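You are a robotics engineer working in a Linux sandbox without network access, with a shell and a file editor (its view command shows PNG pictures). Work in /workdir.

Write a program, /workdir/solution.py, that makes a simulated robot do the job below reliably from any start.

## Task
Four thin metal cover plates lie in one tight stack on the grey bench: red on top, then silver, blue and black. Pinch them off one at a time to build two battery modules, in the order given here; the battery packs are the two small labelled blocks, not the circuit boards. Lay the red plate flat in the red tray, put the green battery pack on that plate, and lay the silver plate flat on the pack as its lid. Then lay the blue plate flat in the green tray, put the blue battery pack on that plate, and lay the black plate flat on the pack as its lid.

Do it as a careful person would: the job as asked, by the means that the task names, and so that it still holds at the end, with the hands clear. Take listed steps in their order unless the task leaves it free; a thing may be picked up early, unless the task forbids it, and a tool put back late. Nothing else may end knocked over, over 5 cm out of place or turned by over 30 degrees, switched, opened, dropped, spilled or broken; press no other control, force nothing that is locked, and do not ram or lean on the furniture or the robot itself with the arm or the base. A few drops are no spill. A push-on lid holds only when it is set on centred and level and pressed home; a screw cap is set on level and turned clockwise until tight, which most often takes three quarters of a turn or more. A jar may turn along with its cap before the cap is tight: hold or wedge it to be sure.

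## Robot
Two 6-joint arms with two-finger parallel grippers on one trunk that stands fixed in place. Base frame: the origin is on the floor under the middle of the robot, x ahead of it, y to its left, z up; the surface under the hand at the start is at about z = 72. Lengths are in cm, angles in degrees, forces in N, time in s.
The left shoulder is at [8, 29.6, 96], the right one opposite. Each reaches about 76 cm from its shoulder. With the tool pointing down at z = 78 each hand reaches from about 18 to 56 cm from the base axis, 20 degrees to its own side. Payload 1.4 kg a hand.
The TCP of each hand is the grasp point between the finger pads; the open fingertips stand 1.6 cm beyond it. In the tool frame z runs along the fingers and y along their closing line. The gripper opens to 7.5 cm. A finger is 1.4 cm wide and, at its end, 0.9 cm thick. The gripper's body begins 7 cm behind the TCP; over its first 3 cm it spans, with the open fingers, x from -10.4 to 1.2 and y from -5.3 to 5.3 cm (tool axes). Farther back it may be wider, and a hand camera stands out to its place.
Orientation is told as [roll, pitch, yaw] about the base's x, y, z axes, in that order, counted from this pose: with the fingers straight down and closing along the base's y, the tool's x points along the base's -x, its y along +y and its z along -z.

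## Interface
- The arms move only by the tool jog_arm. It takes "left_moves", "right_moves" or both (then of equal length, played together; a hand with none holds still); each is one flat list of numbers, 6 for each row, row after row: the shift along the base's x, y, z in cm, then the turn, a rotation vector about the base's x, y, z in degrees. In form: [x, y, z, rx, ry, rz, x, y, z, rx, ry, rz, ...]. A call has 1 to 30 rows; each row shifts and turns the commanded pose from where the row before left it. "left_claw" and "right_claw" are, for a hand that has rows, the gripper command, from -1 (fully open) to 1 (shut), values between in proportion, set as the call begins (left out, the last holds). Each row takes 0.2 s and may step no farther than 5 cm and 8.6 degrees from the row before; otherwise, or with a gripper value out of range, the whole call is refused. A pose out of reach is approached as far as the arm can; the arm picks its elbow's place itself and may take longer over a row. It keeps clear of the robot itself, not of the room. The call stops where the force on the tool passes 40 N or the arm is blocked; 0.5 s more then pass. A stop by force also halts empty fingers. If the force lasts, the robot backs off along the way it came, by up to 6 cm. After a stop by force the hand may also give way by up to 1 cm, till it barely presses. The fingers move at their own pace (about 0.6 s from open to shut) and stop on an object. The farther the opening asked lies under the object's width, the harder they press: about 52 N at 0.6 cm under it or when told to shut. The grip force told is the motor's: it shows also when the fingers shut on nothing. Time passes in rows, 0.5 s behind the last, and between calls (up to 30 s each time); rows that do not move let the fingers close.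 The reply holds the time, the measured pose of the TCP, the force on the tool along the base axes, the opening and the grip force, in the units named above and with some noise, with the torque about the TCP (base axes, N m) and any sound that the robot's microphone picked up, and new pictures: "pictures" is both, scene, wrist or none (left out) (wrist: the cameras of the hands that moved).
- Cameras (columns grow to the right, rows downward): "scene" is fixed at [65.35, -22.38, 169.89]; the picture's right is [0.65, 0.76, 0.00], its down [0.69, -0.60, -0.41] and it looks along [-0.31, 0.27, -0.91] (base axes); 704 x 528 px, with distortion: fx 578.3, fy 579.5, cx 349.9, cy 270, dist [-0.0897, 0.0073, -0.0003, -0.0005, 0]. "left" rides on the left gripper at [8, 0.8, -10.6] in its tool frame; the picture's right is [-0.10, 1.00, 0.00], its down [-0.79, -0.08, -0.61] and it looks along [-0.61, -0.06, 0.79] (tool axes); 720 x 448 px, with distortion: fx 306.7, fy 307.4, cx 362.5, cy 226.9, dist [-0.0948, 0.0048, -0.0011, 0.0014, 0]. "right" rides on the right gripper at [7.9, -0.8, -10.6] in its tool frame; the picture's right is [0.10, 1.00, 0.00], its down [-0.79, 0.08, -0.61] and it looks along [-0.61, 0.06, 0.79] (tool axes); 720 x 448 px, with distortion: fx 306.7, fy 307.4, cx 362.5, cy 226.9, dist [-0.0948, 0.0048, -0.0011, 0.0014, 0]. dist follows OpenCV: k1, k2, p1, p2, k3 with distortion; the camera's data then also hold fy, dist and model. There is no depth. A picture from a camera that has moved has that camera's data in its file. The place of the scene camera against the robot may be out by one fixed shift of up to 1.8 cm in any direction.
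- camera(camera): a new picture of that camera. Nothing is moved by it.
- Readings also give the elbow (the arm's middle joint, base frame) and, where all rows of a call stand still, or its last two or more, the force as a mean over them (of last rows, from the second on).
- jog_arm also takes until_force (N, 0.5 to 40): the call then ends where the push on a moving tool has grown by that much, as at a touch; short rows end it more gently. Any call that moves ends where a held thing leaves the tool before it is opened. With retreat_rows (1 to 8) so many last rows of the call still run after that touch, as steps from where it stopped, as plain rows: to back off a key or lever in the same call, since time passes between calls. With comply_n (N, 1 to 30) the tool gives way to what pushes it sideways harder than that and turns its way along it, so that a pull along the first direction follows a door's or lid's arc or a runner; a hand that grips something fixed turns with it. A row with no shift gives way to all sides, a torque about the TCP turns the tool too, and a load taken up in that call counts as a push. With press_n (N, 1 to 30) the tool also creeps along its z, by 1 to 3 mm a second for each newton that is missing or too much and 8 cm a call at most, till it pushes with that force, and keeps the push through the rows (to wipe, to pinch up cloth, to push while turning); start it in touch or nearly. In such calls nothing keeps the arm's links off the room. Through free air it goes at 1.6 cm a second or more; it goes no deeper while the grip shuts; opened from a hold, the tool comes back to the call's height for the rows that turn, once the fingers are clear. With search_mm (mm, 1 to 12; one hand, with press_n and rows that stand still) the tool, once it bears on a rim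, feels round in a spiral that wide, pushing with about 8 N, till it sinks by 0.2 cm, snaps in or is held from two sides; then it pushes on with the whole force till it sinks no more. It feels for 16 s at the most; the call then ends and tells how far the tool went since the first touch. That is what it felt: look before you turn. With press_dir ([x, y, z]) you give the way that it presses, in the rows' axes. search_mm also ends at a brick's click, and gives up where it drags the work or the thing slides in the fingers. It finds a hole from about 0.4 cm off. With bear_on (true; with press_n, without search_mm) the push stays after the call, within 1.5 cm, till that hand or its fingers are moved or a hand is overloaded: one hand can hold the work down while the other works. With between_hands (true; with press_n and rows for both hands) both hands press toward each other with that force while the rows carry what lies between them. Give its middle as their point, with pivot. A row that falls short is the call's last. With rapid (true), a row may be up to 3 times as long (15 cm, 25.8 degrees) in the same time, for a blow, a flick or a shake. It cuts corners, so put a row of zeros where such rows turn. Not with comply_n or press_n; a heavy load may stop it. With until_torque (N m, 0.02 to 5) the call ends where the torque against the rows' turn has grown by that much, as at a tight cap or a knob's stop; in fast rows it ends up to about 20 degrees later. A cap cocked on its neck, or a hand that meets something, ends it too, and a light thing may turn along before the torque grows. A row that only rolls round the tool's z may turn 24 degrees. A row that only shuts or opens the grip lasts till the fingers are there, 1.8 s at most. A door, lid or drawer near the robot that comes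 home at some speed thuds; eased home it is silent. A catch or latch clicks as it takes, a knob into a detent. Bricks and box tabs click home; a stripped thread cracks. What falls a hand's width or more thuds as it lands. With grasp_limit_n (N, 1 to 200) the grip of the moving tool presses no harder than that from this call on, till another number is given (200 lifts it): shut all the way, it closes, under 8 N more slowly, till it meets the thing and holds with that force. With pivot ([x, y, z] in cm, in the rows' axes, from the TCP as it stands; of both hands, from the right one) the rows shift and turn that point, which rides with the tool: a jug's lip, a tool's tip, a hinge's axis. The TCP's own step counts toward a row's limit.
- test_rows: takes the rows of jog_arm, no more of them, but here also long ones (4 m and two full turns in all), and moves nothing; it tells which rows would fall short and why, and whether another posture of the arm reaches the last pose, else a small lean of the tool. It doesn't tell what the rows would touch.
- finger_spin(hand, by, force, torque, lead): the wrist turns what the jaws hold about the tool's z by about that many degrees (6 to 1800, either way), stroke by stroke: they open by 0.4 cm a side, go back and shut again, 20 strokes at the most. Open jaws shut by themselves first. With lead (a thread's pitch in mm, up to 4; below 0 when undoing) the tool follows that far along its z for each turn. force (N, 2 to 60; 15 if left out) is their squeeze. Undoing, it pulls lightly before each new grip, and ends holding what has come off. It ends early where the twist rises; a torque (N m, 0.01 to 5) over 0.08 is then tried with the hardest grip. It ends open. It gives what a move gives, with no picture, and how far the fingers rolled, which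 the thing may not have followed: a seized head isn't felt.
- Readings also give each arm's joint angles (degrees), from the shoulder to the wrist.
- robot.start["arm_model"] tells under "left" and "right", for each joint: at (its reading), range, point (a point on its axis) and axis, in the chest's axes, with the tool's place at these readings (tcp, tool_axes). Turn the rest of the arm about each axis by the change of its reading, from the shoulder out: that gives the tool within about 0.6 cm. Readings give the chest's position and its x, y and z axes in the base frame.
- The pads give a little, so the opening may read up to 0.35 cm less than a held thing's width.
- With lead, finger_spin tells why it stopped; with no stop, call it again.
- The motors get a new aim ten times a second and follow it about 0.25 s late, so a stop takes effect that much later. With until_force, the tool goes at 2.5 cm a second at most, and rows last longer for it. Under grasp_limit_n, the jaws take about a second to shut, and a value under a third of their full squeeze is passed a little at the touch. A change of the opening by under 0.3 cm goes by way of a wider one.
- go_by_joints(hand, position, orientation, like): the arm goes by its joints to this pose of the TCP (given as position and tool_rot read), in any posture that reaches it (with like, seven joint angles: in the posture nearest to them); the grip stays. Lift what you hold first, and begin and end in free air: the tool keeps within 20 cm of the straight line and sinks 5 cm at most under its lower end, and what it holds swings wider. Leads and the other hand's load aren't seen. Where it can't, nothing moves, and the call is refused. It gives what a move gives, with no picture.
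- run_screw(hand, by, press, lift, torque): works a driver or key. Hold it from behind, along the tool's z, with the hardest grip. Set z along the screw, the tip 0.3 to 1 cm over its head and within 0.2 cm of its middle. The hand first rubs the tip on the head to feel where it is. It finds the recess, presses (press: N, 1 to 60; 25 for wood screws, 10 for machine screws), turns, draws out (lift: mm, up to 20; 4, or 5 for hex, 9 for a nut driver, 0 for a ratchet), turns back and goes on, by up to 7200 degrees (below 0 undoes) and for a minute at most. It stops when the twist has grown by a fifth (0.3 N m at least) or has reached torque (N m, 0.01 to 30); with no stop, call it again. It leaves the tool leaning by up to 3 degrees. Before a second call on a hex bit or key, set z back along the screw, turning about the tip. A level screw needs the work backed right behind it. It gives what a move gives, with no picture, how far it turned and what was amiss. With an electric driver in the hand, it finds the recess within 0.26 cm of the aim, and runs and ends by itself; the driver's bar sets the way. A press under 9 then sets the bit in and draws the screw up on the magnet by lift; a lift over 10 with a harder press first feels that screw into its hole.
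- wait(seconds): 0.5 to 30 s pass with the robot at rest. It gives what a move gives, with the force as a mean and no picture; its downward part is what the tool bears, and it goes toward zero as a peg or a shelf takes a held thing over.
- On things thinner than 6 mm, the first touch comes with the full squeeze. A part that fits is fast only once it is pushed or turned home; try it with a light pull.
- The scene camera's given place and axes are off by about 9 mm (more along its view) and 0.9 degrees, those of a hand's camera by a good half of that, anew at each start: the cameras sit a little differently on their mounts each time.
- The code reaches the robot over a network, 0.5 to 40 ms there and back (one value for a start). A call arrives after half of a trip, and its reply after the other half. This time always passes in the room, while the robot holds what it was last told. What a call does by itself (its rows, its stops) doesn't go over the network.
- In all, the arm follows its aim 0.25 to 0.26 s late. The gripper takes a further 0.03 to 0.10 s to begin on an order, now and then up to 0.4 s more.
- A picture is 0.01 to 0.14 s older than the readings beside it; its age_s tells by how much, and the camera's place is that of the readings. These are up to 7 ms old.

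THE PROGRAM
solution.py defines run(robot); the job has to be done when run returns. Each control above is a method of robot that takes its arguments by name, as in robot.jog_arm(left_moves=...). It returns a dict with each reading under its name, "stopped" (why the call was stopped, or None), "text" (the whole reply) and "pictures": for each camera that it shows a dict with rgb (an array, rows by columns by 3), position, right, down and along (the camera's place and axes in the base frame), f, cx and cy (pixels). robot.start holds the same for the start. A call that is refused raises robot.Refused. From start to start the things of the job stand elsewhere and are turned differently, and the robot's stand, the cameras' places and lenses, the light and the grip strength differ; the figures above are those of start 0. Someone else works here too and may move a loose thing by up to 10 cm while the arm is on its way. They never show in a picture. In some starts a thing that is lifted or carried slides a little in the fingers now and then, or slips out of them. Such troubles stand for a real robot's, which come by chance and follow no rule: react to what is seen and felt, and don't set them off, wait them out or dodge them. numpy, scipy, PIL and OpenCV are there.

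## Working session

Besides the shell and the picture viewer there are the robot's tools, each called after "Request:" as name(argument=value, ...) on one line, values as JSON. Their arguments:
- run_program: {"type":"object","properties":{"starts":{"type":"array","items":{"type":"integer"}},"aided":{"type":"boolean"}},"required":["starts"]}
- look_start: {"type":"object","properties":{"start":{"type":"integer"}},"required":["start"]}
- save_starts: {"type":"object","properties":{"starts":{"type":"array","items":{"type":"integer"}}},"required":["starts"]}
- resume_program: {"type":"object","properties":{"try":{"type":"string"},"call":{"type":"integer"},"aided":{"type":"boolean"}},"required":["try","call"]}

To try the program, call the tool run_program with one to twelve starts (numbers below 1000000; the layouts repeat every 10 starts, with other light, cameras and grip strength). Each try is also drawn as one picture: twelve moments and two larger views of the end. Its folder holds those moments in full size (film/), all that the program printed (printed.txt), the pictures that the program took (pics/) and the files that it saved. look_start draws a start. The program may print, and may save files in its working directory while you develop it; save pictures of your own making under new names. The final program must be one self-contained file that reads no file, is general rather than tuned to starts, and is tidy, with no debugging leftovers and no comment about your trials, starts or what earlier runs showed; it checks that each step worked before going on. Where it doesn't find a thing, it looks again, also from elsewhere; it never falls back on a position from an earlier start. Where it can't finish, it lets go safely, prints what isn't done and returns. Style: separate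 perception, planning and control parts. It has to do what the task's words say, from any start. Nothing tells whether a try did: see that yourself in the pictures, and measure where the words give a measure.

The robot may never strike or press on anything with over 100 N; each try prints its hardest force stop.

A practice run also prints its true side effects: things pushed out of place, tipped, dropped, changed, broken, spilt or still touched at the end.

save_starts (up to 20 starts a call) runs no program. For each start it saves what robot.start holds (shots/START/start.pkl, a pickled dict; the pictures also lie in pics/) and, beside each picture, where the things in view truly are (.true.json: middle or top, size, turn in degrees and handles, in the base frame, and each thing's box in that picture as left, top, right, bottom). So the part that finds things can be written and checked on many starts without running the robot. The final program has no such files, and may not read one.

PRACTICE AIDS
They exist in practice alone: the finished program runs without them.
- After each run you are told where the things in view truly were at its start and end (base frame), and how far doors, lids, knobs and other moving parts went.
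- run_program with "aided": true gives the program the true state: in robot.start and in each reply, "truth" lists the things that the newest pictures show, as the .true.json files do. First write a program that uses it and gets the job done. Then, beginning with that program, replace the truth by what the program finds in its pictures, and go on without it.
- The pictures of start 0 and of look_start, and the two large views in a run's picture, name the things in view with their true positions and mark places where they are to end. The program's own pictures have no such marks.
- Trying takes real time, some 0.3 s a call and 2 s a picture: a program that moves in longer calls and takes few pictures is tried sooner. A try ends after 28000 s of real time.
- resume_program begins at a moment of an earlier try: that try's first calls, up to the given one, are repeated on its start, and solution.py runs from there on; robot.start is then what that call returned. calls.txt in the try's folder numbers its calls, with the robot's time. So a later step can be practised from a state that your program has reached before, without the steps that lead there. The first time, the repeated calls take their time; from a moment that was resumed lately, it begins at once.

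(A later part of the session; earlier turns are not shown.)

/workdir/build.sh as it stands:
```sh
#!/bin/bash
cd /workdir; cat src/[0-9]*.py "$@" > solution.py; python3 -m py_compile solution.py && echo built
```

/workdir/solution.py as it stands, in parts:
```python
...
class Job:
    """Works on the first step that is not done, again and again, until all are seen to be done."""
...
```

Request:
run_program(starts=[200,201,202,203,204,205,206,207,208,209], aided=false)

```text
start 200: the program ran to its end; ended at 1069 s after 526 calls; force stops 0; side effects: none; picture: runs/026_start200/film.png
truly, at the start (base frame, cm): aluminium plate middle [44.0, -27.0, 72.7], turned -90.0 degrees; red rework tray middle [46.4, 4.5, 73.2], turned 173.0 degrees; battery pack middle [43.0, 22.5, 73.1], turned -158.0 degrees; aluminium plate middle [44.0, -27.0, 72.5], turned -90.0 degrees; aluminium plate middle [44.0, -27.0, 72.3], turned -90.0 degrees; green pass tray middle [42.0, -13.0, 73.2], turned 0.0 degrees; battery pack middle [56.1, 25.4, 73.1], turned -132.0 degrees; aluminium plate middle [44.0, -27.0, 72.1], turned -90.0 degrees; circuit board middle [58.0, -27.0, 72.9], turned -86.0 degrees
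truly, at the end (base frame, cm): aluminium plate middle [44.2, -43.8, 72.1], turned -84.0 degrees; red rework tray middle [46.4, 4.5, 73.2], turned 173.0 degrees; battery pack middle [43.0, 22.5, 73.1], turned -158.0 degrees; aluminium plate middle [44.3, -27.0, 72.5], turned -90.0 degrees; aluminium plate middle [44.0, -27.0, 72.3], turned -90.0 degrees; green pass tray middle [42.0, -13.0, 73.2], turned 0.0 degrees; battery pack middle [56.1, 25.4, 73.1], turned -132.0 degrees; aluminium plate middle [44.0, -27.0, 72.1], turned -90.0 degrees; engrave button middle [65.0, 45.0, 78.7], slid to -0.0 (shut 0.0, open 0.4); main switch middle [65.0, 55.0, 79.1], turned to 0.0 degrees (shut 0.0, open 90.0); inspect button middle [65.0, 37.0, 78.7], slid to -0.0 (shut 0.0, open 0.4); circuit board middle [58.0, -27.0, 72.9], turned -86.0 degrees; hex key middle [65.5, -31.0, 72.2], turned -85.0 degrees; tester lid middle [72.8, -52.0, 80.0], turned to -0.0 degrees (shut 0.0, open 100.0)
truly, parts that move: engrave button slides from 0 (shut) to 4 (open) mm: -0 at the start, -0 to -0 on the way, -0 at the end; main switch turns from 0 (shut) to 90 (open) degrees: 0 at the start, 0 to 0 on the way, 0 at the end; inspect button slides from 0 (shut) to 4 (open) mm: -0 at the start, -0 to -0 on the way, -0 at the end; flash button slides from 0 (shut) to 4 (open) mm: -0 at the start, -0 to -0 on the way, -0 at the end; test button slides from 0 (shut) to 4 (open) mm: -0 at the start, -0 to -0 on the way, -0 at the end; tester lid clamp turns from 0 (shut) to 90 (open) degrees: 90 at the start, 90 to 90 on the way, 90 at the end; kitchen scale tare button slides from 0 (shut) to 2 (open) mm: -0 at the start, -0 to -0 on the way, -0 at the end; reset button slides from 0 (shut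) to 4 (open) mm: -0 at the start, -0 to -0 on the way, -0 at the end
the fingers did not close well on the red plate
the fingers did not close well on the red plate
the fingers did not close well on the red plate
the fingers did not close well on the red plate
the fingers did not close well on the red plate
the red plate is not where it was
the fingers did not close well on the red plate
the red plate is not where it was
the red plate is not where it was
the fingers did not close well on the red plate
the right hand does not settle
the fingers did not close well on the red plate
the right hand does not settle
the fingers did not close well on the red plate
the fingers did not close well on the red plate
Not done: the red plate on the red tray.
Not done: the green pack on the red plate.
Not done: the silver plate on the green pack.
Not done: the blue plate on the green tray.
Not done: the blue pack on the blue plate.
Not done: the black plate on the blue pack.

start 201: the program ran to its end; ended at 485 s after 279 calls; force stops 0; side effects: none; picture: runs/026_start201/film.png
truly, at the start (base frame, cm): aluminium plate middle [44.0, -27.0, 72.7], turned -90.0 degrees; red rework tray middle [33.6, 4.8, 73.2], turned -2.0 degrees; battery pack middle [47.9, 22.4, 73.1], turned 20.0 degrees; aluminium plate middle [44.0, -27.0, 72.5], turned -90.0 degrees; aluminium plate middle [44.0, -27.0, 72.3], turned -90.0 degrees; green pass tray middle [42.0, -13.0, 73.2], turned 0.0 degrees; battery pack middle [53.3, 5.0, 73.1], turned 2.0 degrees; aluminium plate middle [44.0, -27.0, 72.1], turned -90.0 degrees; circuit board middle [58.0, -27.0, 72.9], turned -86.0 degrees
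truly, at the end (base frame, cm): aluminium plate middle [33.6, 5.0, 72.5], turned -93.0 degrees; red rework tray middle [33.8, 4.8, 73.2], turned -2.0 degrees; aluminium plate middle [33.3, 4.8, 74.9], turned -93.0 degrees; aluminium plate middle [41.8, -12.8, 72.5], turned -91.0 degrees; green pass tray middle [42.1, -13.0, 73.2], turned 0.0 degrees; battery pack middle [41.6, -13.0, 73.7], turned 0.0 degrees; aluminium plate middle [41.3, -12.9, 74.9], turned -91.0 degrees; flash button middle [59.2, -49.0, 77.2], slid to -0.0 (shut 0.0, open 0.4); test button middle [59.2, -44.0, 77.2], slid to -0.0 (shut 0.0, open 0.4); engrave button middle [65.0, 45.0, 78.7], slid to -0.0 (shut 0.0, open 0.4); main switch middle [65.0, 55.0, 79.1], turned to 0.0 degrees (shut 0.0, open 90.0); circuit board middle [58.0, -27.0, 72.9], turned -86.0 degrees; inspect button middle [65.0, 37.0, 78.7], slid to -0.0 (shut 0.0, open 0.4); tester lid clamp middle [67.1, -61.8, 81.7], turned to 90.0 degrees (shut 0.0, open 90.0); hex key middle [65.5, -31.0, 72.2], turned -85.0 degrees; tester lid middle [72.8, -52.0, 80.0], turned to -0.0 degrees (shut 0.0, open 100.0)
truly, parts that move: engrave button slides from 0 (shut) to 4 (open) mm: -0 at the start, -0 to -0 on the way, -0 at the end; main switch turns from 0 (shut) to 90 (open) degrees: 0 at the start, 0 to 0 on the way, 0 at the end; inspect button slides from 0 (shut) to 4 (open) mm: -0 at the start, -0 to -0 on the way, -0 at the end; flash button slides from 0 (shut) to 4 (open) mm: -0 at the start, -0 to -0 on the way, -0 at the end; test button slides from 0 (shut) to 4 (open) mm: -0 at the start, -0 to -0 on the way, -0 at the end; tester lid clamp turns from 0 (shut) to 90 (open) degrees: 90 at the start, 90 to 90 on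 the way, 90 at the end; tester lid turns from 0 (shut) to 100 (open) degrees: -0 at the start, -0 to -0 on the way, -0 at the end; kitchen scale tare button slides from 0 (shut) to 2 (open) mm: -0 at the start, -0 to -0 on the way, -0 at the end
the right arm stopped: stopped in row 4 (right hand): the held thing left the tool; the commanded pose is now the measured one

start 202: the program ran to its end; ended at 439 s after 250 calls; force stops 0; side effects: none; picture: runs/026_start202/film.png
truly, at the start (base frame, cm): aluminium plate middle [49.0, -27.0, 72.7], turned -90.0 degrees; red rework tray middle [42.8, 13.1, 73.2], turned 45.0 degrees; battery pack middle [42.9, 29.4, 73.1], turned 86.0 degrees; aluminium plate middle [49.0, -27.0, 72.5], turned -90.0 degrees; aluminium plate middle [49.0, -27.0, 72.3], turned -90.0 degrees; green pass tray middle [47.0, -13.0, 73.2], turned 0.0 degrees; battery pack middle [65.0, 20.9, 73.1], turned -110.0 degrees; aluminium plate middle [49.0, -27.0, 72.1], turned -90.0 degrees; test button middle [64.2, -44.0, 77.2], slid to -0.0 (shut 0.0, open 0.4); flash button middle [64.2, -49.0, 77.2], slid to -0.0 (shut 0.0, open 0.4); circuit board middle [63.0, -27.0, 72.9], turned -86.0 degrees
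truly, at the end (base frame, cm): aluminium plate middle [39.9, 9.9, 72.5], turned -60.0 degrees; red rework tray middle [43.0, 13.3, 73.2], turned 45.0 degrees; aluminium plate middle [39.8, 9.8, 74.9], turned -61.0 degrees; aluminium plate middle [44.9, -12.8, 72.5], turned -90.0 degrees; green pass tray middle [47.0, -13.0, 73.2], turned 0.0 degrees; battery pack middle [44.7, -13.1, 73.7], turned 180.0 degrees; aluminium plate middle [44.6, -12.9, 74.9], turned -91.0 degrees; flash button middle [64.2, -49.0, 77.2], slid to -0.0 (shut 0.0, open 0.4); test button middle [64.2, -44.0, 77.2], slid to -0.0 (shut 0.0, open 0.4); engrave button middle [70.0, 45.0, 78.7], slid to -0.0 (shut 0.0, open 0.4); circuit board middle [63.0, -27.0, 72.9], turned -86.0 degrees; inspect button middle [70.0, 37.0, 78.7], slid to -0.0 (shut 0.0, open 0.4)
truly, parts that move: test button slides from 0 (shut) to 4 (open) mm: -0 at the start, -0 to -0 on the way, -0 at the end; flash button slides from 0 (shut) to 4 (open) mm: -0 at the start, -0 to -0 on the way, -0 at the end; engrave button slides from 0 (shut) to 4 (open) mm: -0 at the start, -0 to -0 on the way, -0 at the end; main switch turns from 0 (shut) to 90 (open) degrees: 0 at the start, 0 to 0 on the way, 0 at the end; inspect button slides from 0 (shut) to 4 (open) mm: -0 at the start, -0 to -0 on the way, -0 at the end; reset button slides from 0 (shut) to 4 (open) mm: -0 at the start, -0 to -0 on the way, -0 at the end; kitchen scale tare button slides from 0 (shut) to 2 (open) mm: -0 at the start, -0 to -0 on the way, -0 at the end; tester lid turns from 0 (shut) to 100 (open) degrees: -0 at the start, -0 to -0 on the way, -0 at the end

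start 203: the program ran to its end; ended at 825 s after 436 calls; force stops 0; side effects: pass tray was pushed out of place; picture: runs/026_start203/film.png
truly, at the start (base frame, cm): aluminium plate middle [44.0, -22.0, 72.7], turned -90.0 degrees; red rework tray middle [32.7, 10.6, 73.2], turned 174.0 degrees; battery pack middle [29.0, 31.6, 73.1], turned 121.0 degrees; aluminium plate middle [44.0, -22.0, 72.5], turned -90.0 degrees; aluminium plate middle [44.0, -22.0, 72.3], turned -90.0 degrees; green pass tray middle [41.4, -6.1, 73.2], turned -178.0 degrees; battery pack middle [57.9, 16.7, 73.1], turned -116.0 degrees; aluminium plate middle [44.0, -22.0, 72.1], turned -90.0 degrees; flash button middle [59.2, -44.0, 77.2], slid to -0.0 (shut 0.0, open 0.4); test button middle [59.2, -39.0, 77.2], slid to -0.0 (shut 0.0, open 0.4); inspect button middle [65.0, 42.0, 78.7], slid to -0.0 (shut 0.0, open 0.4); circuit board middle [58.0, -22.0, 72.9], turned -86.0 degrees; tester lid clamp middle [67.1, -56.8, 81.7], turned to 90.0 degrees (shut 0.0, open 90.0)
truly, at the end (base frame, cm): aluminium plate middle [30.4, 10.7, 72.5], turned -6.0 degrees; red rework tray middle [32.8, 9.9, 73.2], turned 175.0 degrees; aluminium plate middle [30.3, 11.0, 74.9], turned -6.0 degrees; aluminium plate middle [36.7, -10.3, 72.5], turned -88.0 degrees; green pass tray middle [36.6, -9.5, 73.2], turned -178.0 degrees; battery pack middle [36.7, -9.9, 73.7], turned -179.0 degrees; aluminium plate middle [36.5, -9.8, 74.9], turned -88.0 degrees; flash button middle [59.2, -44.0, 77.2], slid to -0.0 (shut 0.0, open 0.4); test button middle [59.2, -39.0, 77.2], slid to -0.0 (shut 0.0, open 0.4); engrave button middle [65.0, 50.0, 78.7], slid to -0.0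 (shut 0.0, open 0.4); inspect button middle [65.0, 42.0, 78.7], slid to -0.0 (shut 0.0, open 0.4); main switch middle [65.0, 60.0, 79.1], turned to 0.0 degrees (shut 0.0, open 90.0); tester lid clamp middle [67.1, -56.8, 81.7], turned to 90.0 degrees (shut 0.0, open 90.0); circuit board middle [58.0, -22.0, 72.9], turned -86.0 degrees; reset button middle [73.0, 39.5, 78.7], slid to -0.0 (shut 0.0, open 0.4); tester lid middle [72.8, -47.0, 80.0], turned to -0.0 degrees (shut 0.0, open 100.0)
truly, parts that move: flash button slides from 0 (shut) to 4 (open) mm: -0 at the start, -0 to -0 on the way, -0 at the end; test button slides from 0 (shut) to 4 (open) mm: -0 at the start, -0 to -0 on the way, -0 at the end; inspect button slides from 0 (shut) to 4 (open) mm: -0 at the start, -0 to -0 on the way, -0 at the end; tester lid clamp turns from 0 (shut) to 90 (open) degrees: 90 at the start, 90 to 90 on the way, 90 at the end; engrave button slides from 0 (shut) to 4 (open) mm: -0 at the start, -0 to -0 on the way, -0 at the end; main switch turns from 0 (shut) to 90 (open) degrees: 0 at the start, 0 to 0 on the way, 0 at the end; tester lid turns from 0 (shut) to 100 (open) degrees: -0 at the start, -0 to -0 on the way, -0 at the end; reset button slides from 0 (shut) to 4 (open) mm: -0 at the start, -0 to -0 on the way, -0 at the end
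the right arm stopped: stopped in row 9 (right hand): the held thing left the tool; the commanded pose is now the measured one
the fingers did not close well on the silver plate
the fingers did not close well on the blue plate
the right arm stopped: stopped in row 12 (right hand): the held thing left the tool; the commanded pose is now the measured one
the right arm stopped: stopped in row 11 (right hand): the held thing left the tool; the commanded pose is now the measured one
the blue plate is not in its place

start 204: the program ran to its end; ended at 752 s after 393 calls; force stops 0; side effects: none; picture: runs/026_start204/film.png
truly, at the start (base frame, cm): aluminium plate middle [44.0, -27.0, 72.7], turned -90.0 degrees; red rework tray middle [36.7, 6.7, 73.2], turned 98.0 degrees; battery pack middle [45.4, 34.8, 73.1], turned -132.0 degrees; aluminium plate middle [44.0, -27.0, 72.5], turned -90.0 degrees; aluminium plate middle [44.0, -27.0, 72.3], turned -90.0 degrees; green pass tray middle [42.0, -13.0, 73.2], turned 0.0 degrees; battery pack middle [52.5, 16.1, 73.1], turned 24.0 degrees; aluminium plate middle [44.0, -27.0, 72.1], turned -90.0 degrees; inspect button middle [65.0, 37.0, 78.7], slid to -0.0 (shut 0.0, open 0.4); engrave button middle [65.0, 45.0, 78.7], slid to -0.0 (shut 0.0, open 0.4); circuit board middle [58.0, -27.0, 72.9], turned -86.0 degrees; reset button middle [73.0, 34.5, 78.7], slid to -0.0 (shut 0.0, open 0.4); main switch middle [65.0, 55.0, 79.1], turned to 0.0 degrees (shut 0.0, open 90.0)
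truly, at the end (base frame, cm): aluminium plate middle [36.7, 6.8, 72.5], turned -82.0 degrees; red rework tray middle [36.7, 6.6, 73.2], turned 98.0 degrees; battery pack middle [36.5, 6.7, 73.7], turned -173.0 degrees; aluminium plate middle [36.5, 6.8, 74.9], turned -84.0 degrees; aluminium plate middle [42.5, -12.6, 72.5], turned -89.0 degrees; green pass tray middle [42.8, -13.0, 73.2], turned 0.0 degrees; battery pack middle [42.7, -13.0, 73.7], turned 0.0 degrees; aluminium plate middle [42.8, -12.7, 74.9], turned -90.0 degrees; flash button middle [59.2, -49.0, 77.2], slid to -0.0 (shut 0.0, open 0.4); engrave button middle [65.0, 45.0, 78.7], slid to -0.0 (shut 0.0, open 0.4); inspect button middle [65.0, 37.0, 78.7], slid to -0.0 (shut 0.0, open 0.4); circuit board middle [58.0, -27.0, 72.9], turned -86.0 degrees; tester lid clamp middle [67.1, -61.8, 81.7], turned to 90.0 degrees (shut 0.0, open 90.0); hex key middle [65.5, -31.0, 72.2], turned -85.0 degrees; tester lid middle [72.8, -52.0, 80.0], turned to -0.0 degrees (shut 0.0, open 100.0)
truly, parts that move: inspect button slides from 0 (shut) to 4 (open) mm: -0 at the start, -0 to -0 on the way, -0 at the end; engrave button slides from 0 (shut) to 4 (open) mm: -0 at the start, -0 to -0 on the way, -0 at the end; reset button slides from 0 (shut) to 4 (open) mm: -0 at the start, -0 to -0 on the way, -0 at the end; main switch turns from 0 (shut) to 90 (open) degrees: 0 at the start, 0 to 0 on the way, 0 at the end; flash button slides from 0 (shut) to 4 (open) mm: -0 at the start, -0 to -0 on the way, -0 at the end; test button slides from 0 (shut) to 4 (open) mm: -0 at the start, -0 to -0 on the way, -0 at the end; tester lid clamp turns from 0 (shut) to 90 (open) degrees: 90 at the start, 90 to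 90 on the way, 90 at the end; tester lid turns from 0 (shut) to 100 (open) degrees: -0 at the start, -0 to -0 on the way, -0 at the end
the left arm stopped: stopped in row 9 (left hand): the held thing left the tool; the commanded pose is now the measured one
the right arm stopped: stopped in row 20 (right hand): the held thing left the tool; the commanded pose is now the measured one
the right arm stopped: stopped in row 6 (right hand): the held thing left the tool; the commanded pose is now the measured one
the right hand does not settle
the right arm stopped: stopped in row 9 (right hand): the held thing left the tool; the commanded pose is now the measured one

start 205: the program ran to its end; ended at 498 s after 279 calls; force stops 0; side effects: none; picture: runs/026_start205/film.png
truly, at the start (base frame, cm): aluminium plate middle [44.0, -27.0, 72.7], turned -90.0 degrees; red rework tray middle [36.2, 2.9, 73.2], turned 1.0 degrees; battery pack middle [33.4, 20.8, 73.1], turned 144.0 degrees; aluminium plate middle [44.0, -27.0, 72.5], turned -90.0 degrees; aluminium plate middle [44.0, -27.0, 72.3], turned -90.0 degrees; green pass tray middle [42.0, -13.0, 73.2], turned 0.0 degrees; battery pack middle [50.4, 22.6, 73.1], turned -68.0 degrees; aluminium plate middle [44.0, -27.0, 72.1], turned -90.0 degrees
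truly, at the end (base frame, cm): aluminium plate middle [36.6, 2.9, 72.5], turned 1.0 degrees; red rework tray middle [36.2, 2.9, 73.2], turned 1.0 degrees; aluminium plate middle [36.4, 3.0, 74.9], turned 1.0 degrees; aluminium plate middle [40.1, -12.9, 72.5], turned -89.0 degrees; green pass tray middle [42.4, -13.0, 73.2], turned 0.0 degrees; battery pack middle [39.8, -12.9, 73.7], turned -179.0 degrees; aluminium plate middle [39.5, -12.8, 74.9], turned -88.0 degrees; flash button middle [59.2, -49.0, 77.2], slid to -0.0 (shut 0.0, open 0.4); engrave button middle [65.0, 45.0, 78.7], slid to -0.0 (shut 0.0, open 0.4); main switch middle [65.0, 55.0, 79.1], turned to 0.0 degrees (shut 0.0, open 90.0); circuit board middle [58.0, -27.0, 72.9], turned -86.0 degrees; inspect button middle [65.0, 37.0, 78.7], slid to -0.0 (shut 0.0, open 0.4); tester lid clamp middle [67.1, -61.8, 81.7], turned to 90.0 degrees (shut 0.0, open 90.0); hex key middle [65.5, -31.0, 72.2], turned -85.0 degrees; tester lid middle [72.8, -52.0, 80.0], turned to -0.0 degrees (shut 0.0, open 100.0)
truly, parts that move: engrave button slides from 0 (shut) to 4 (open) mm: -0 at the start, -0 to -0 on the way, -0 at the end; main switch turns from 0 (shut) to 90 (open) degrees: 0 at the start, 0 to 0 on the way, 0 at the end; inspect button slides from 0 (shut) to 4 (open) mm: -0 at the start, -0 to -0 on the way, -0 at the end; flash button slides from 0 (shut) to 4 (open) mm: -0 at the start, -0 to -0 on the way, -0 at the end; test button slides from 0 (shut) to 4 (open) mm: -0 at the start, -0 to -0 on the way, -0 at the end; tester lid clamp turns from 0 (shut) to 90 (open) degrees: 90 at the start, 90 to 90 on the way, 90 at the end; tester lid turns from 0 (shut) to 100 (open) degrees: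 -0 at the start, -0 to -0 on the way, -0 at the end; kitchen scale tare button slides from 0 (shut) to 2 (open) mm: -0 at the start, -0 to -0 on the way, -0 at the end
the left hand does not settle
the green pack is not where it was

start 206: the program ran to its end; ended at 1117 s after 528 calls; force stops 0; side effects: plate doesn't lie flat; picture: runs/026_start206/film.png
truly, at the start (base frame, cm): aluminium plate middle [44.0, -27.0, 72.7], turned -90.0 degrees; red rework tray middle [43.3, 8.1, 73.2], turned 19.0 degrees; battery pack middle [33.9, 29.2, 73.1], turned 43.0 degrees; aluminium plate middle [44.0, -27.0, 72.5], turned -90.0 degrees; aluminium plate middle [44.0, -27.0, 72.3], turned -90.0 degrees; green pass tray middle [47.2, -12.3, 73.2], turned -4.0 degrees; battery pack middle [60.3, 13.8, 73.1], turned -31.0 degrees; aluminium plate middle [44.0, -27.0, 72.1], turned -90.0 degrees; inspect button middle [65.0, 37.0, 78.7], slid to -0.0 (shut 0.0, open 0.4); circuit board middle [58.0, -27.0, 72.9], turned -86.0 degrees; engrave button middle [65.0, 45.0, 78.7], slid to -0.0 (shut 0.0, open 0.4); reset button middle [73.0, 34.5, 78.7], slid to -0.0 (shut 0.0, open 0.4); hex key middle [65.5, -31.0, 72.2], turned -85.0 degrees; test button middle [59.2, -44.0, 77.2], slid to -0.0 (shut 0.0, open 0.4); main switch middle [65.0, 55.0, 79.1], turned to 0.0 degrees (shut 0.0, open 90.0); flash button middle [59.2, -49.0, 77.2], slid to -0.0 (shut 0.0, open 0.4)
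truly, at the end (base frame, cm): aluminium plate middle [41.5, 7.3, 72.5], turned -71.0 degrees; red rework tray middle [43.3, 8.1, 73.2], turned 19.0 degrees; aluminium plate middle [41.5, 7.3, 74.9], turned -71.0 degrees; aluminium plate middle [45.5, -12.2, 72.5], turned 176.0 degrees; green pass tray middle [47.2, -12.3, 73.2], turned -4.0 degrees; battery pack middle [45.5, -12.6, 73.7], turned -93.0 degrees; aluminium plate middle [49.7, -16.5, 73.8], turned -3.0 degrees; flash button middle [59.2, -49.0, 77.2], slid to -0.0 (shut 0.0, open 0.4); test button middle [59.2, -44.0, 77.2], slid to -0.0 (shut 0.0, open 0.4); inspect button middle [65.0, 37.0, 78.7], slid to -0.0 (shut 0.0, open 0.4); circuit board middle [58.0, -27.0, 72.9], turned -86.0 degrees; tester lid clamp middle [67.1, -61.8, 81.7], turned to 90.0 degrees (shut 0.0, open 90.0); hex key middle [65.5, -31.0, 72.2], turned -85.0 degrees; tester lid middle [72.8, -52.0, 80.0], turned to -0.0 degrees (shut 0.0, open 100.0)
truly, parts that move: inspect button slides from 0 (shut) to 4 (open) mm: -0 at the start, -0 to -0 on the way, -0 at the end; engrave button slides from 0 (shut) to 4 (open) mm: -0 at the start, -0 to -0 on the way, -0 at the end; reset button slides from 0 (shut) to 4 (open) mm: -0 at the start, -0 to -0 on the way, -0 at the end; test button slides from 0 (shut) to 4 (open) mm: -0 at the start, -0 to -0 on the way, -0 at the end; main switch turns from 0 (shut) to 90 (open) degrees: 0 at the start, 0 to 0 on the way, 0 at the end; flash button slides from 0 (shut) to 4 (open) mm: -0 at the start, -0 to -0 on the way, -0 at the end; tester lid clamp turns from 0 (shut) to 90 (open) degrees: 90 at the start, 90 to 90 on the way, 90 at the end; kitchen scale tare button slides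 from 0 (shut) to 2 (open) mm: -0 at the start, -0 to -0 on the way, -0 at the end
the right arm stopped: stopped in row 17 (right hand): the held thing left the tool; the commanded pose is now the measured one
the fingers did not close well on the red plate
the right arm stopped: stopped in row 7 (right hand): the held thing left the tool; the commanded pose is now the measured one
the left arm stopped: stopped in row 9 (left hand): the held thing left the tool; the commanded pose is now the measured one
the blue pack is not where it was
the right arm stopped: stopped in row 9 (right hand): the held thing left the tool; the commanded pose is now the measured one
the right arm stopped: stopped in row 12 (right hand): the held thing left the tool; the commanded pose is now the measured one
the black plate is not where it was
the black plate is not where it was
the black plate is not where it was
the black plate is not where it was
the black plate is not where it was
the black plate is not where it was
the black plate is not where it was
the black plate is not where it was
the black plate is not where it was
Not done: the black plate on the blue pack.

start 207: the program ran to its end; ended at 429 s after 249 calls; force stops 0; side effects: none; picture: runs/026_start207/film.png
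truly, at the start (base frame, cm): aluminium plate middle [44.0, -22.0, 72.7], turned -90.0 degrees; red rework tray middle [42.0, 7.0, 73.2], turned 0.0 degrees; battery pack middle [34.2, 20.5, 73.1], turned 45.0 degrees; aluminium plate middle [44.0, -22.0, 72.5], turned -90.0 degrees; aluminium plate middle [44.0, -22.0, 72.3], turned -90.0 degrees; green pass tray middle [42.0, -8.0, 73.2], turned 0.0 degrees; battery pack middle [50.3, 25.2, 73.1], turned -169.0 degrees; aluminium plate middle [44.0, -22.0, 72.1], turned -90.0 degrees; circuit board middle [58.0, -22.0, 72.9], turned -86.0 degrees; hex key middle [65.5, -26.0, 72.2], turned -85.0 degrees; test button middle [59.2, -39.0, 77.2], slid to -0.0 (shut 0.0, open 0.4); flash button middle [59.2, -44.0, 77.2], slid to -0.0 (shut 0.0, open 0.4); inspect button middle [65.0, 42.0, 78.7], slid to -0.0 (shut 0.0, open 0.4)
truly, at the end (base frame, cm): aluminium plate middle [41.8, 7.2, 72.5], turned -30.0 degrees; red rework tray middle [41.9, 6.7, 73.2], turned 0.0 degrees; battery pack middle [42.1, 7.3, 73.7], turned 60.0 degrees; aluminium plate middle [42.0, 7.7, 74.9], turned -30.0 degrees; aluminium plate middle [40.0, -7.5, 72.5], turned -90.0 degrees; green pass tray middle [41.7, -8.0, 73.2], turned 0.0 degrees; battery pack middle [39.9, -7.6, 73.7], turned -180.0 degrees; aluminium plate middle [40.0, -7.4, 74.9], turned -89.0 degrees; test button middle [59.2, -39.0, 77.2], slid to -0.0 (shut 0.0, open 0.4); engrave button middle [65.0, 50.0, 78.7], slid to -0.0 (shut 0.0, open 0.4); inspect button middle [65.0, 42.0, 78.7], slid to -0.0 (shut 0.0, open 0.4); main switch middle [65.0, 60.0, 79.1], turned to 0.0 degrees (shut 0.0, open 90.0); tester lid clamp middle [67.1, -56.8, 81.7], turned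 to 90.0 degrees (shut 0.0, open 90.0); circuit board middle [58.0, -22.0, 72.9], turned -86.0 degrees; tester lid middle [72.8, -47.0, 80.0], turned to -0.0 degrees (shut 0.0, open 100.0); hex key middle [65.5, -26.0, 72.2], turned -85.0 degrees
truly, parts that move: test button slides from 0 (shut) to 4 (open) mm: -0 at the start, -0 to -0 on the way, -0 at the end; flash button slides from 0 (shut) to 4 (open) mm: -0 at the start, -0 to -0 on the way, -0 at the end; inspect button slides from 0 (shut) to 4 (open) mm: -0 at the start, -0 to -0 on the way, -0 at the end; engrave button slides from 0 (shut) to 4 (open) mm: -0 at the start, -0 to -0 on the way, -0 at the end; main switch turns from 0 (shut) to 90 (open) degrees: 0 at the start, 0 to 0 on the way, 0 at the end; tester lid clamp turns from 0 (shut) to 90 (open) degrees: 90 at the start, 90 to 90 on the way, 90 at the end; tester lid turns from 0 (shut) to 100 (open) degrees: -0 at the start, -0 to -0 on the way, -0 at the end; kitchen scale tare button slides from 0 (shut) to 2 (open) mm: -0 at the start, -0 to -0 on the way, -0 at the end

start 208: the program ran to its end; ended at 449 s after 247 calls; force stops 0; side effects: none; picture: runs/026_start208/film.png
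truly, at the start (base frame, cm): aluminium plate middle [44.0, -22.0, 72.7], turned -90.0 degrees; red rework tray middle [36.1, 9.8, 73.2], turned -171.0 degrees; battery pack middle [31.6, 26.1, 73.1], turned 63.0 degrees; aluminium plate middle [44.0, -22.0, 72.5], turned -90.0 degrees; aluminium plate middle [44.0, -22.0, 72.3], turned -90.0 degrees; green pass tray middle [46.3, -7.8, 73.2], turned 174.0 degrees; battery pack middle [53.2, 30.1, 73.1], turned -35.0 degrees; aluminium plate middle [44.0, -22.0, 72.1], turned -90.0 degrees; circuit board middle [58.0, -22.0, 72.9], turned -86.0 degrees
truly, at the end (base frame, cm): aluminium plate middle [35.5, 10.1, 72.5], turned -51.0 degrees; red rework tray middle [36.0, 9.6, 73.2], turned -171.0 degrees; aluminium plate middle [35.3, 10.1, 74.9], turned -51.0 degrees; aluminium plate middle [46.7, -8.1, 72.5], turned -6.0 degrees; green pass tray middle [46.3, -7.9, 73.2], turned 174.0 degrees; battery pack middle [46.3, -7.9, 73.7], turned -96.0 degrees; aluminium plate middle [46.4, -8.1, 74.9], turned -5.0 degrees; flash button middle [59.2, -44.0, 77.2], slid to -0.0 (shut 0.0, open 0.4); test button middle [59.2, -39.0, 77.2], slid to -0.0 (shut 0.0, open 0.4); engrave button middle [65.0, 50.0, 78.7], slid to -0.0 (shut 0.0, open 0.4); inspect button middle [65.0, 42.0, 78.7], slid to -0.0 (shut 0.0, open 0.4); tester lid clamp middle [67.1, -56.8, 81.7], turned to 90.0 degrees (shut 0.0, open 90.0); circuit board middle [58.0, -22.0, 72.9], turned -86.0 degrees; tester lid middle [72.8, -47.0, 80.0], turned to -0.0 degrees (shut 0.0, open 100.0); hex key middle [65.5, -26.0, 72.2], turned -85.0 degrees
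truly, parts that move: engrave button slides from 0 (shut) to 4 (open) mm: -0 at the start, -0 to -0 on the way, -0 at the end; inspect button slides from 0 (shut) to 4 (open) mm: -0 at the start, -0 to -0 on the way, -0 at the end; main switch turns from 0 (shut) to 90 (open) degrees: 0 at the start, 0 to 0 on the way, 0 at the end; flash button slides from 0 (shut) to 4 (open) mm: -0 at the start, -0 to -0 on the way, -0 at the end; test button slides from 0 (shut) to 4 (open) mm: -0 at the start, -0 to -0 on the way, -0 at the end; tester lid clamp turns from 0 (shut) to 90 (open) degrees: 90 at the start, 90 to 90 on the way, 90 at the end; tester lid turns from 0 (shut) to 100 (open) degrees: -0 at the start, -0 to -0 on the way, -0 at the end; kitchen scale tare button slides from 0 (shut) to 2 (open) mm: -0 at the start, -0 to -0 on the way, -0 at the end

start 209: the program ran to its end; ended at 494 s after 268 calls; force stops 0; side effects: none; picture: runs/026_start209/film.png
truly, at the start (base frame, cm): aluminium plate middle [44.0, -27.0, 72.7], turned -90.0 degrees; red rework tray middle [35.9, 5.1, 73.2], turned -179.0 degrees; battery pack middle [39.3, 19.9, 73.1], turned 152.0 degrees; aluminium plate middle [44.0, -27.0, 72.5], turned -90.0 degrees; aluminium plate middle [44.0, -27.0, 72.3], turned -90.0 degrees; green pass tray middle [36.6, -12.0, 73.2], turned 15.0 degrees; battery pack middle [62.1, 17.0, 73.1], turned 180.0 degrees; aluminium plate middle [44.0, -27.0, 72.1], turned -90.0 degrees; circuit board middle [58.0, -27.0, 72.9], turned -86.0 degrees
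truly, at the end (base frame, cm): aluminium plate middle [35.9, 4.9, 72.5], turned 1.0 degrees; red rework tray middle [35.9, 4.9, 73.2], turned -179.0 degrees; aluminium plate middle [35.9, 5.0, 74.9], turned 2.0 degrees; aluminium plate middle [34.7, -12.5, 72.5], turned -135.0 degrees; green pass tray middle [36.8, -12.2, 73.2], turned 15.0 degrees; battery pack middle [34.6, -12.7, 73.7], turned 134.0 degrees; aluminium plate middle [34.6, -12.4, 74.9], turned -136.0 degrees; flash button middle [59.2, -49.0, 77.2], slid to -0.0 (shut 0.0, open 0.4); engrave button middle [65.0, 45.0, 78.7], slid to -0.0 (shut 0.0, open 0.4); main switch middle [65.0, 55.0, 79.1], turned to 0.0 degrees (shut 0.0, open 90.0); circuit board middle [58.0, -27.0, 72.9], turned -86.0 degrees; inspect button middle [65.0, 37.0, 78.7], slid to -0.0 (shut 0.0, open 0.4); tester lid clamp middle [67.1, -61.8, 81.7], turned to 90.0 degrees (shut 0.0, open 90.0); hex key middle [65.5, -31.0, 72.2], turned -85.0 degrees
truly, parts that move: engrave button slides from 0 (shut) to 4 (open) mm: -0 at the start, -0 to -0 on the way, -0 at the end; main switch turns from 0 (shut) to 90 (open) degrees: 0 at the start, 0 to 0 on the way, 0 at the end; inspect button slides from 0 (shut) to 4 (open) mm: -0 at the start, -0 to -0 on the way, -0 at the end; flash button slides from 0 (shut) to 4 (open) mm: -0 at the start, -0 to -0 on the way, -0 at the end; test button slides from 0 (shut) to 4 (open) mm: -0 at the start, -0 to -0 on the way, -0 at the end; tester lid clamp turns from 0 (shut) to 90 (open) degrees: 90 at the start, 90 to 90 on the way, 90 at the end; tester lid turns from 0 (shut) to 100 (open) degrees: -0 at the start, -0 to -0 on the way, -0 at the end; kitchen scale tare button slides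 from 0 (shut) to 2 (open) mm: -0 at the start, -0 to -0 on the way, -0 at the end
```

```bash
cd /workdir; ls runs/026_start200 runs/026_start200/pics | head -30; head -c 1500 runs/026_start200/calls.txt; ls runs/026_start200/pics | wc -l; df -h /workdir | tail -1
```

```text
runs/026_start200:
calls.txt
film
film.png
pics
printed.txt
solution.py

runs/026_start200/pics:
000_left.json
000_left.png
000_right.json
000_right.png
000_scene.json
000_scene.png
006_scene.json
006_scene.png
010_left.json
010_left.png
012_left.json
012_left.png
015_left.json
015_left.png
017_left.json
017_left.png
019_left.json
019_left.png
024_right.json
024_right.png
026_right.json
1 0.8 s go_by_joints
2 4.7 s jog_arm
3 5.5 s go_by_joints
4 9.4 s jog_arm
5 9.4 s camera
6 25.6 s jog_arm
7 26.3 s jog_arm
8 26.3 s camera
9 29.5 s jog_arm
10 29.5 s camera
11 35.6 s jog_arm
12 35.6 s camera
13 37.9 s jog_arm
14 37.9 s camera
15 39.9 s jog_arm
16 39.9 s camera
17 44.6 s jog_arm
18 50.9 s jog_arm
19 51.0 s camera
20 54.1 s jog_arm
21 54.1 s camera
22 57.0 s jog_arm
23 57.1 s camera
24 60.0 s jog_arm
25 60.0 s camera
26 62.9 s jog_arm
27 62.9 s camera
28 69.0 s jog_arm
29 70.0 s jog_arm
30 70.0 s camera
31 72.1 s jog_arm
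32 72.1 s camera
33 73.2 s jog_arm
34 75.5 s jog_arm
35 76.5 s jog_arm
36 77.4 s jog_arm
37 78.5 s jog_arm
38 80.0 s jog_arm
39 80.8 s jog_arm
40 83.1 s jog_arm
41 84.1 s jog_arm
42 85.2 s jog_arm
43 86.7 s jog_arm
44 87.7 s jog_arm
45 87.7 s camera
46 90.3 s jog_arm
47 92.8 s jog_arm
48 95.4 s jog_arm
49 97.9 s jog_arm
50 100.5 s jog_arm
51 103.0 s jog_arm
52 104.1 s jog_arm
53 105.1 s jog_arm
54 110.1 s jog_arm
55 112.7 s jog_arm
56 119.2 s jog_arm
57 122.0 s jog_arm
58 123.2 s jog_arm
59 123.2 s camera
60 125.3 s jog_arm
61 125.3 s camera
62 126.4 s jog_arm
63 128.6 s jog_arm
64 129.5 s jog_arm
65 130.6 s jog_arm
66 132.2 s jog_arm
67 132.9 s jog_arm
68 135.2 s jog_arm
69 136.2 s jog_arm
70 137.3 s jog_arm
71 138.8 s jog_arm
72 139.7 s jog_arm
73 139.8 s camera
74 142.5 s jog_arm
75 145.2 s jog_arm
76 147.8 s jog_arm
77 148.9 s jog_arm
78 150.1 s jog_arm
79 155.9 s jog_arm
80 158.4 s jog_arm
81 165.0 s jog_arm
82 167.7 s jog_arm
83 168.5 s j146
/dev/vda        252G  4.2G   77G   6% /
```

View /workdir/runs/026_start200/film.png

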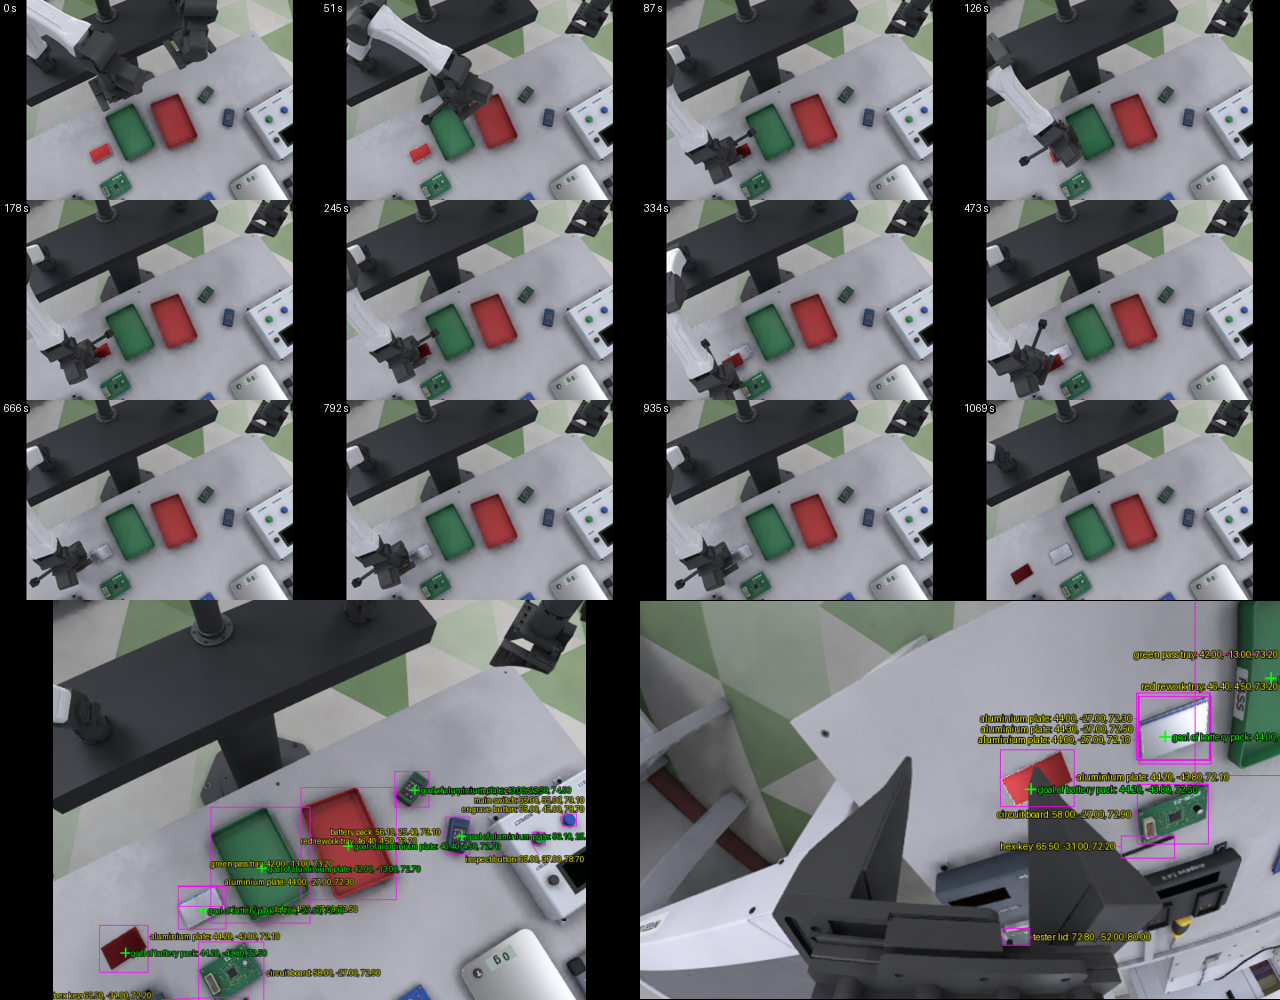

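```bash
cd /workdir && cp solution.py bak/solution_026.py && cat > dev/short.py <<'E'


Job.PATIENCE = 9
E
./build.sh dev/rec.py dev/hook.py dev/short.py
```

```text
built
```

Request:
run_program(starts=[200], aided=true)

```text
start 200: the program ran to its end; ended at 692 s after 319 calls; force stops 0; side effects: none; picture: runs/027_start200/film.png
truly, at the start (base frame, cm): aluminium plate middle [44.0, -27.0, 72.7], turned -90.0 degrees; red rework tray middle [46.4, 4.5, 73.2], turned 173.0 degrees; battery pack middle [43.0, 22.5, 73.1], turned -158.0 degrees; aluminium plate middle [44.0, -27.0, 72.5], turned -90.0 degrees; aluminium plate middle [44.0, -27.0, 72.3], turned -90.0 degrees; green pass tray middle [42.0, -13.0, 73.2], turned 0.0 degrees; battery pack middle [56.1, 25.4, 73.1], turned -132.0 degrees; aluminium plate middle [44.0, -27.0, 72.1], turned -90.0 degrees; circuit board middle [58.0, -27.0, 72.9], turned -86.0 degrees
truly, at the end (base frame, cm): aluminium plate middle [44.4, 4.6, 72.5], turned -67.0 degrees; red rework tray middle [46.4, 4.4, 73.2], turned 173.0 degrees; aluminium plate middle [44.6, 4.2, 74.9], turned -68.0 degrees; aluminium plate middle [42.0, -12.6, 72.5], turned -90.0 degrees; green pass tray middle [42.0, -13.0, 73.2], turned 0.0 degrees; battery pack middle [42.1, -12.5, 73.7], turned -179.0 degrees; aluminium plate middle [42.4, -12.5, 74.9], turned -88.0 degrees; flash button middle [59.2, -49.0, 77.2], slid to -0.0 (shut 0.0, open 0.4); engrave button middle [65.0, 45.0, 78.7], slid to -0.0 (shut 0.0, open 0.4); main switch middle [65.0, 55.0, 79.1], turned to 0.0 degrees (shut 0.0, open 90.0); inspect button middle [65.0, 37.0, 78.7], slid to -0.0 (shut 0.0, open 0.4); circuit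 board middle [58.0, -27.0, 72.9], turned -86.0 degrees; hex key middle [65.5, -31.0, 72.2], turned -85.0 degrees; tester lid middle [72.8, -52.0, 80.0], turned to -0.0 degrees (shut 0.0, open 100.0); sprung pin bed middle [73.0, -52.0, 76.8], slid to -0.0 (shut 0.0, open 0.1)
truly, parts that move: engrave button slides from 0 (shut) to 4 (open) mm: -0 at the start, -0 to -0 on the way, -0 at the end; main switch turns from 0 (shut) to 90 (open) degrees: 0 at the start, 0 to 0 on the way, 0 at the end; inspect button slides from 0 (shut) to 4 (open) mm: -0 at the start, -0 to -0 on the way, -0 at the end; flash button slides from 0 (shut) to 4 (open) mm: -0 at the start, -0 to -0 on the way, -0 at the end; test button slides from 0 (shut) to 4 (open) mm: -0 at the start, -0 to -0 on the way, -0 at the end; tester lid clamp turns from 0 (shut) to 90 (open) degrees: 90 at the start, 90 to 90 on the way, 90 at the end; kitchen scale tare button slides from 0 (shut) to 2 (open) mm: -0 at the start, -0 to -0 on the way, -0 at the end; reset button slides from 0 (shut) to 4 (open) mm: -0 at the start, -0 to -0 on the way, -0 at the end
the left arm stopped: stopped in row 12 (left hand): the held thing left the tool; the commanded pose is now the measured one
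the left arm stopped: stopped in row 15 (left hand): the held thing left the tool; the commanded pose is now the measured one
end n319 t692 cpu 154
```

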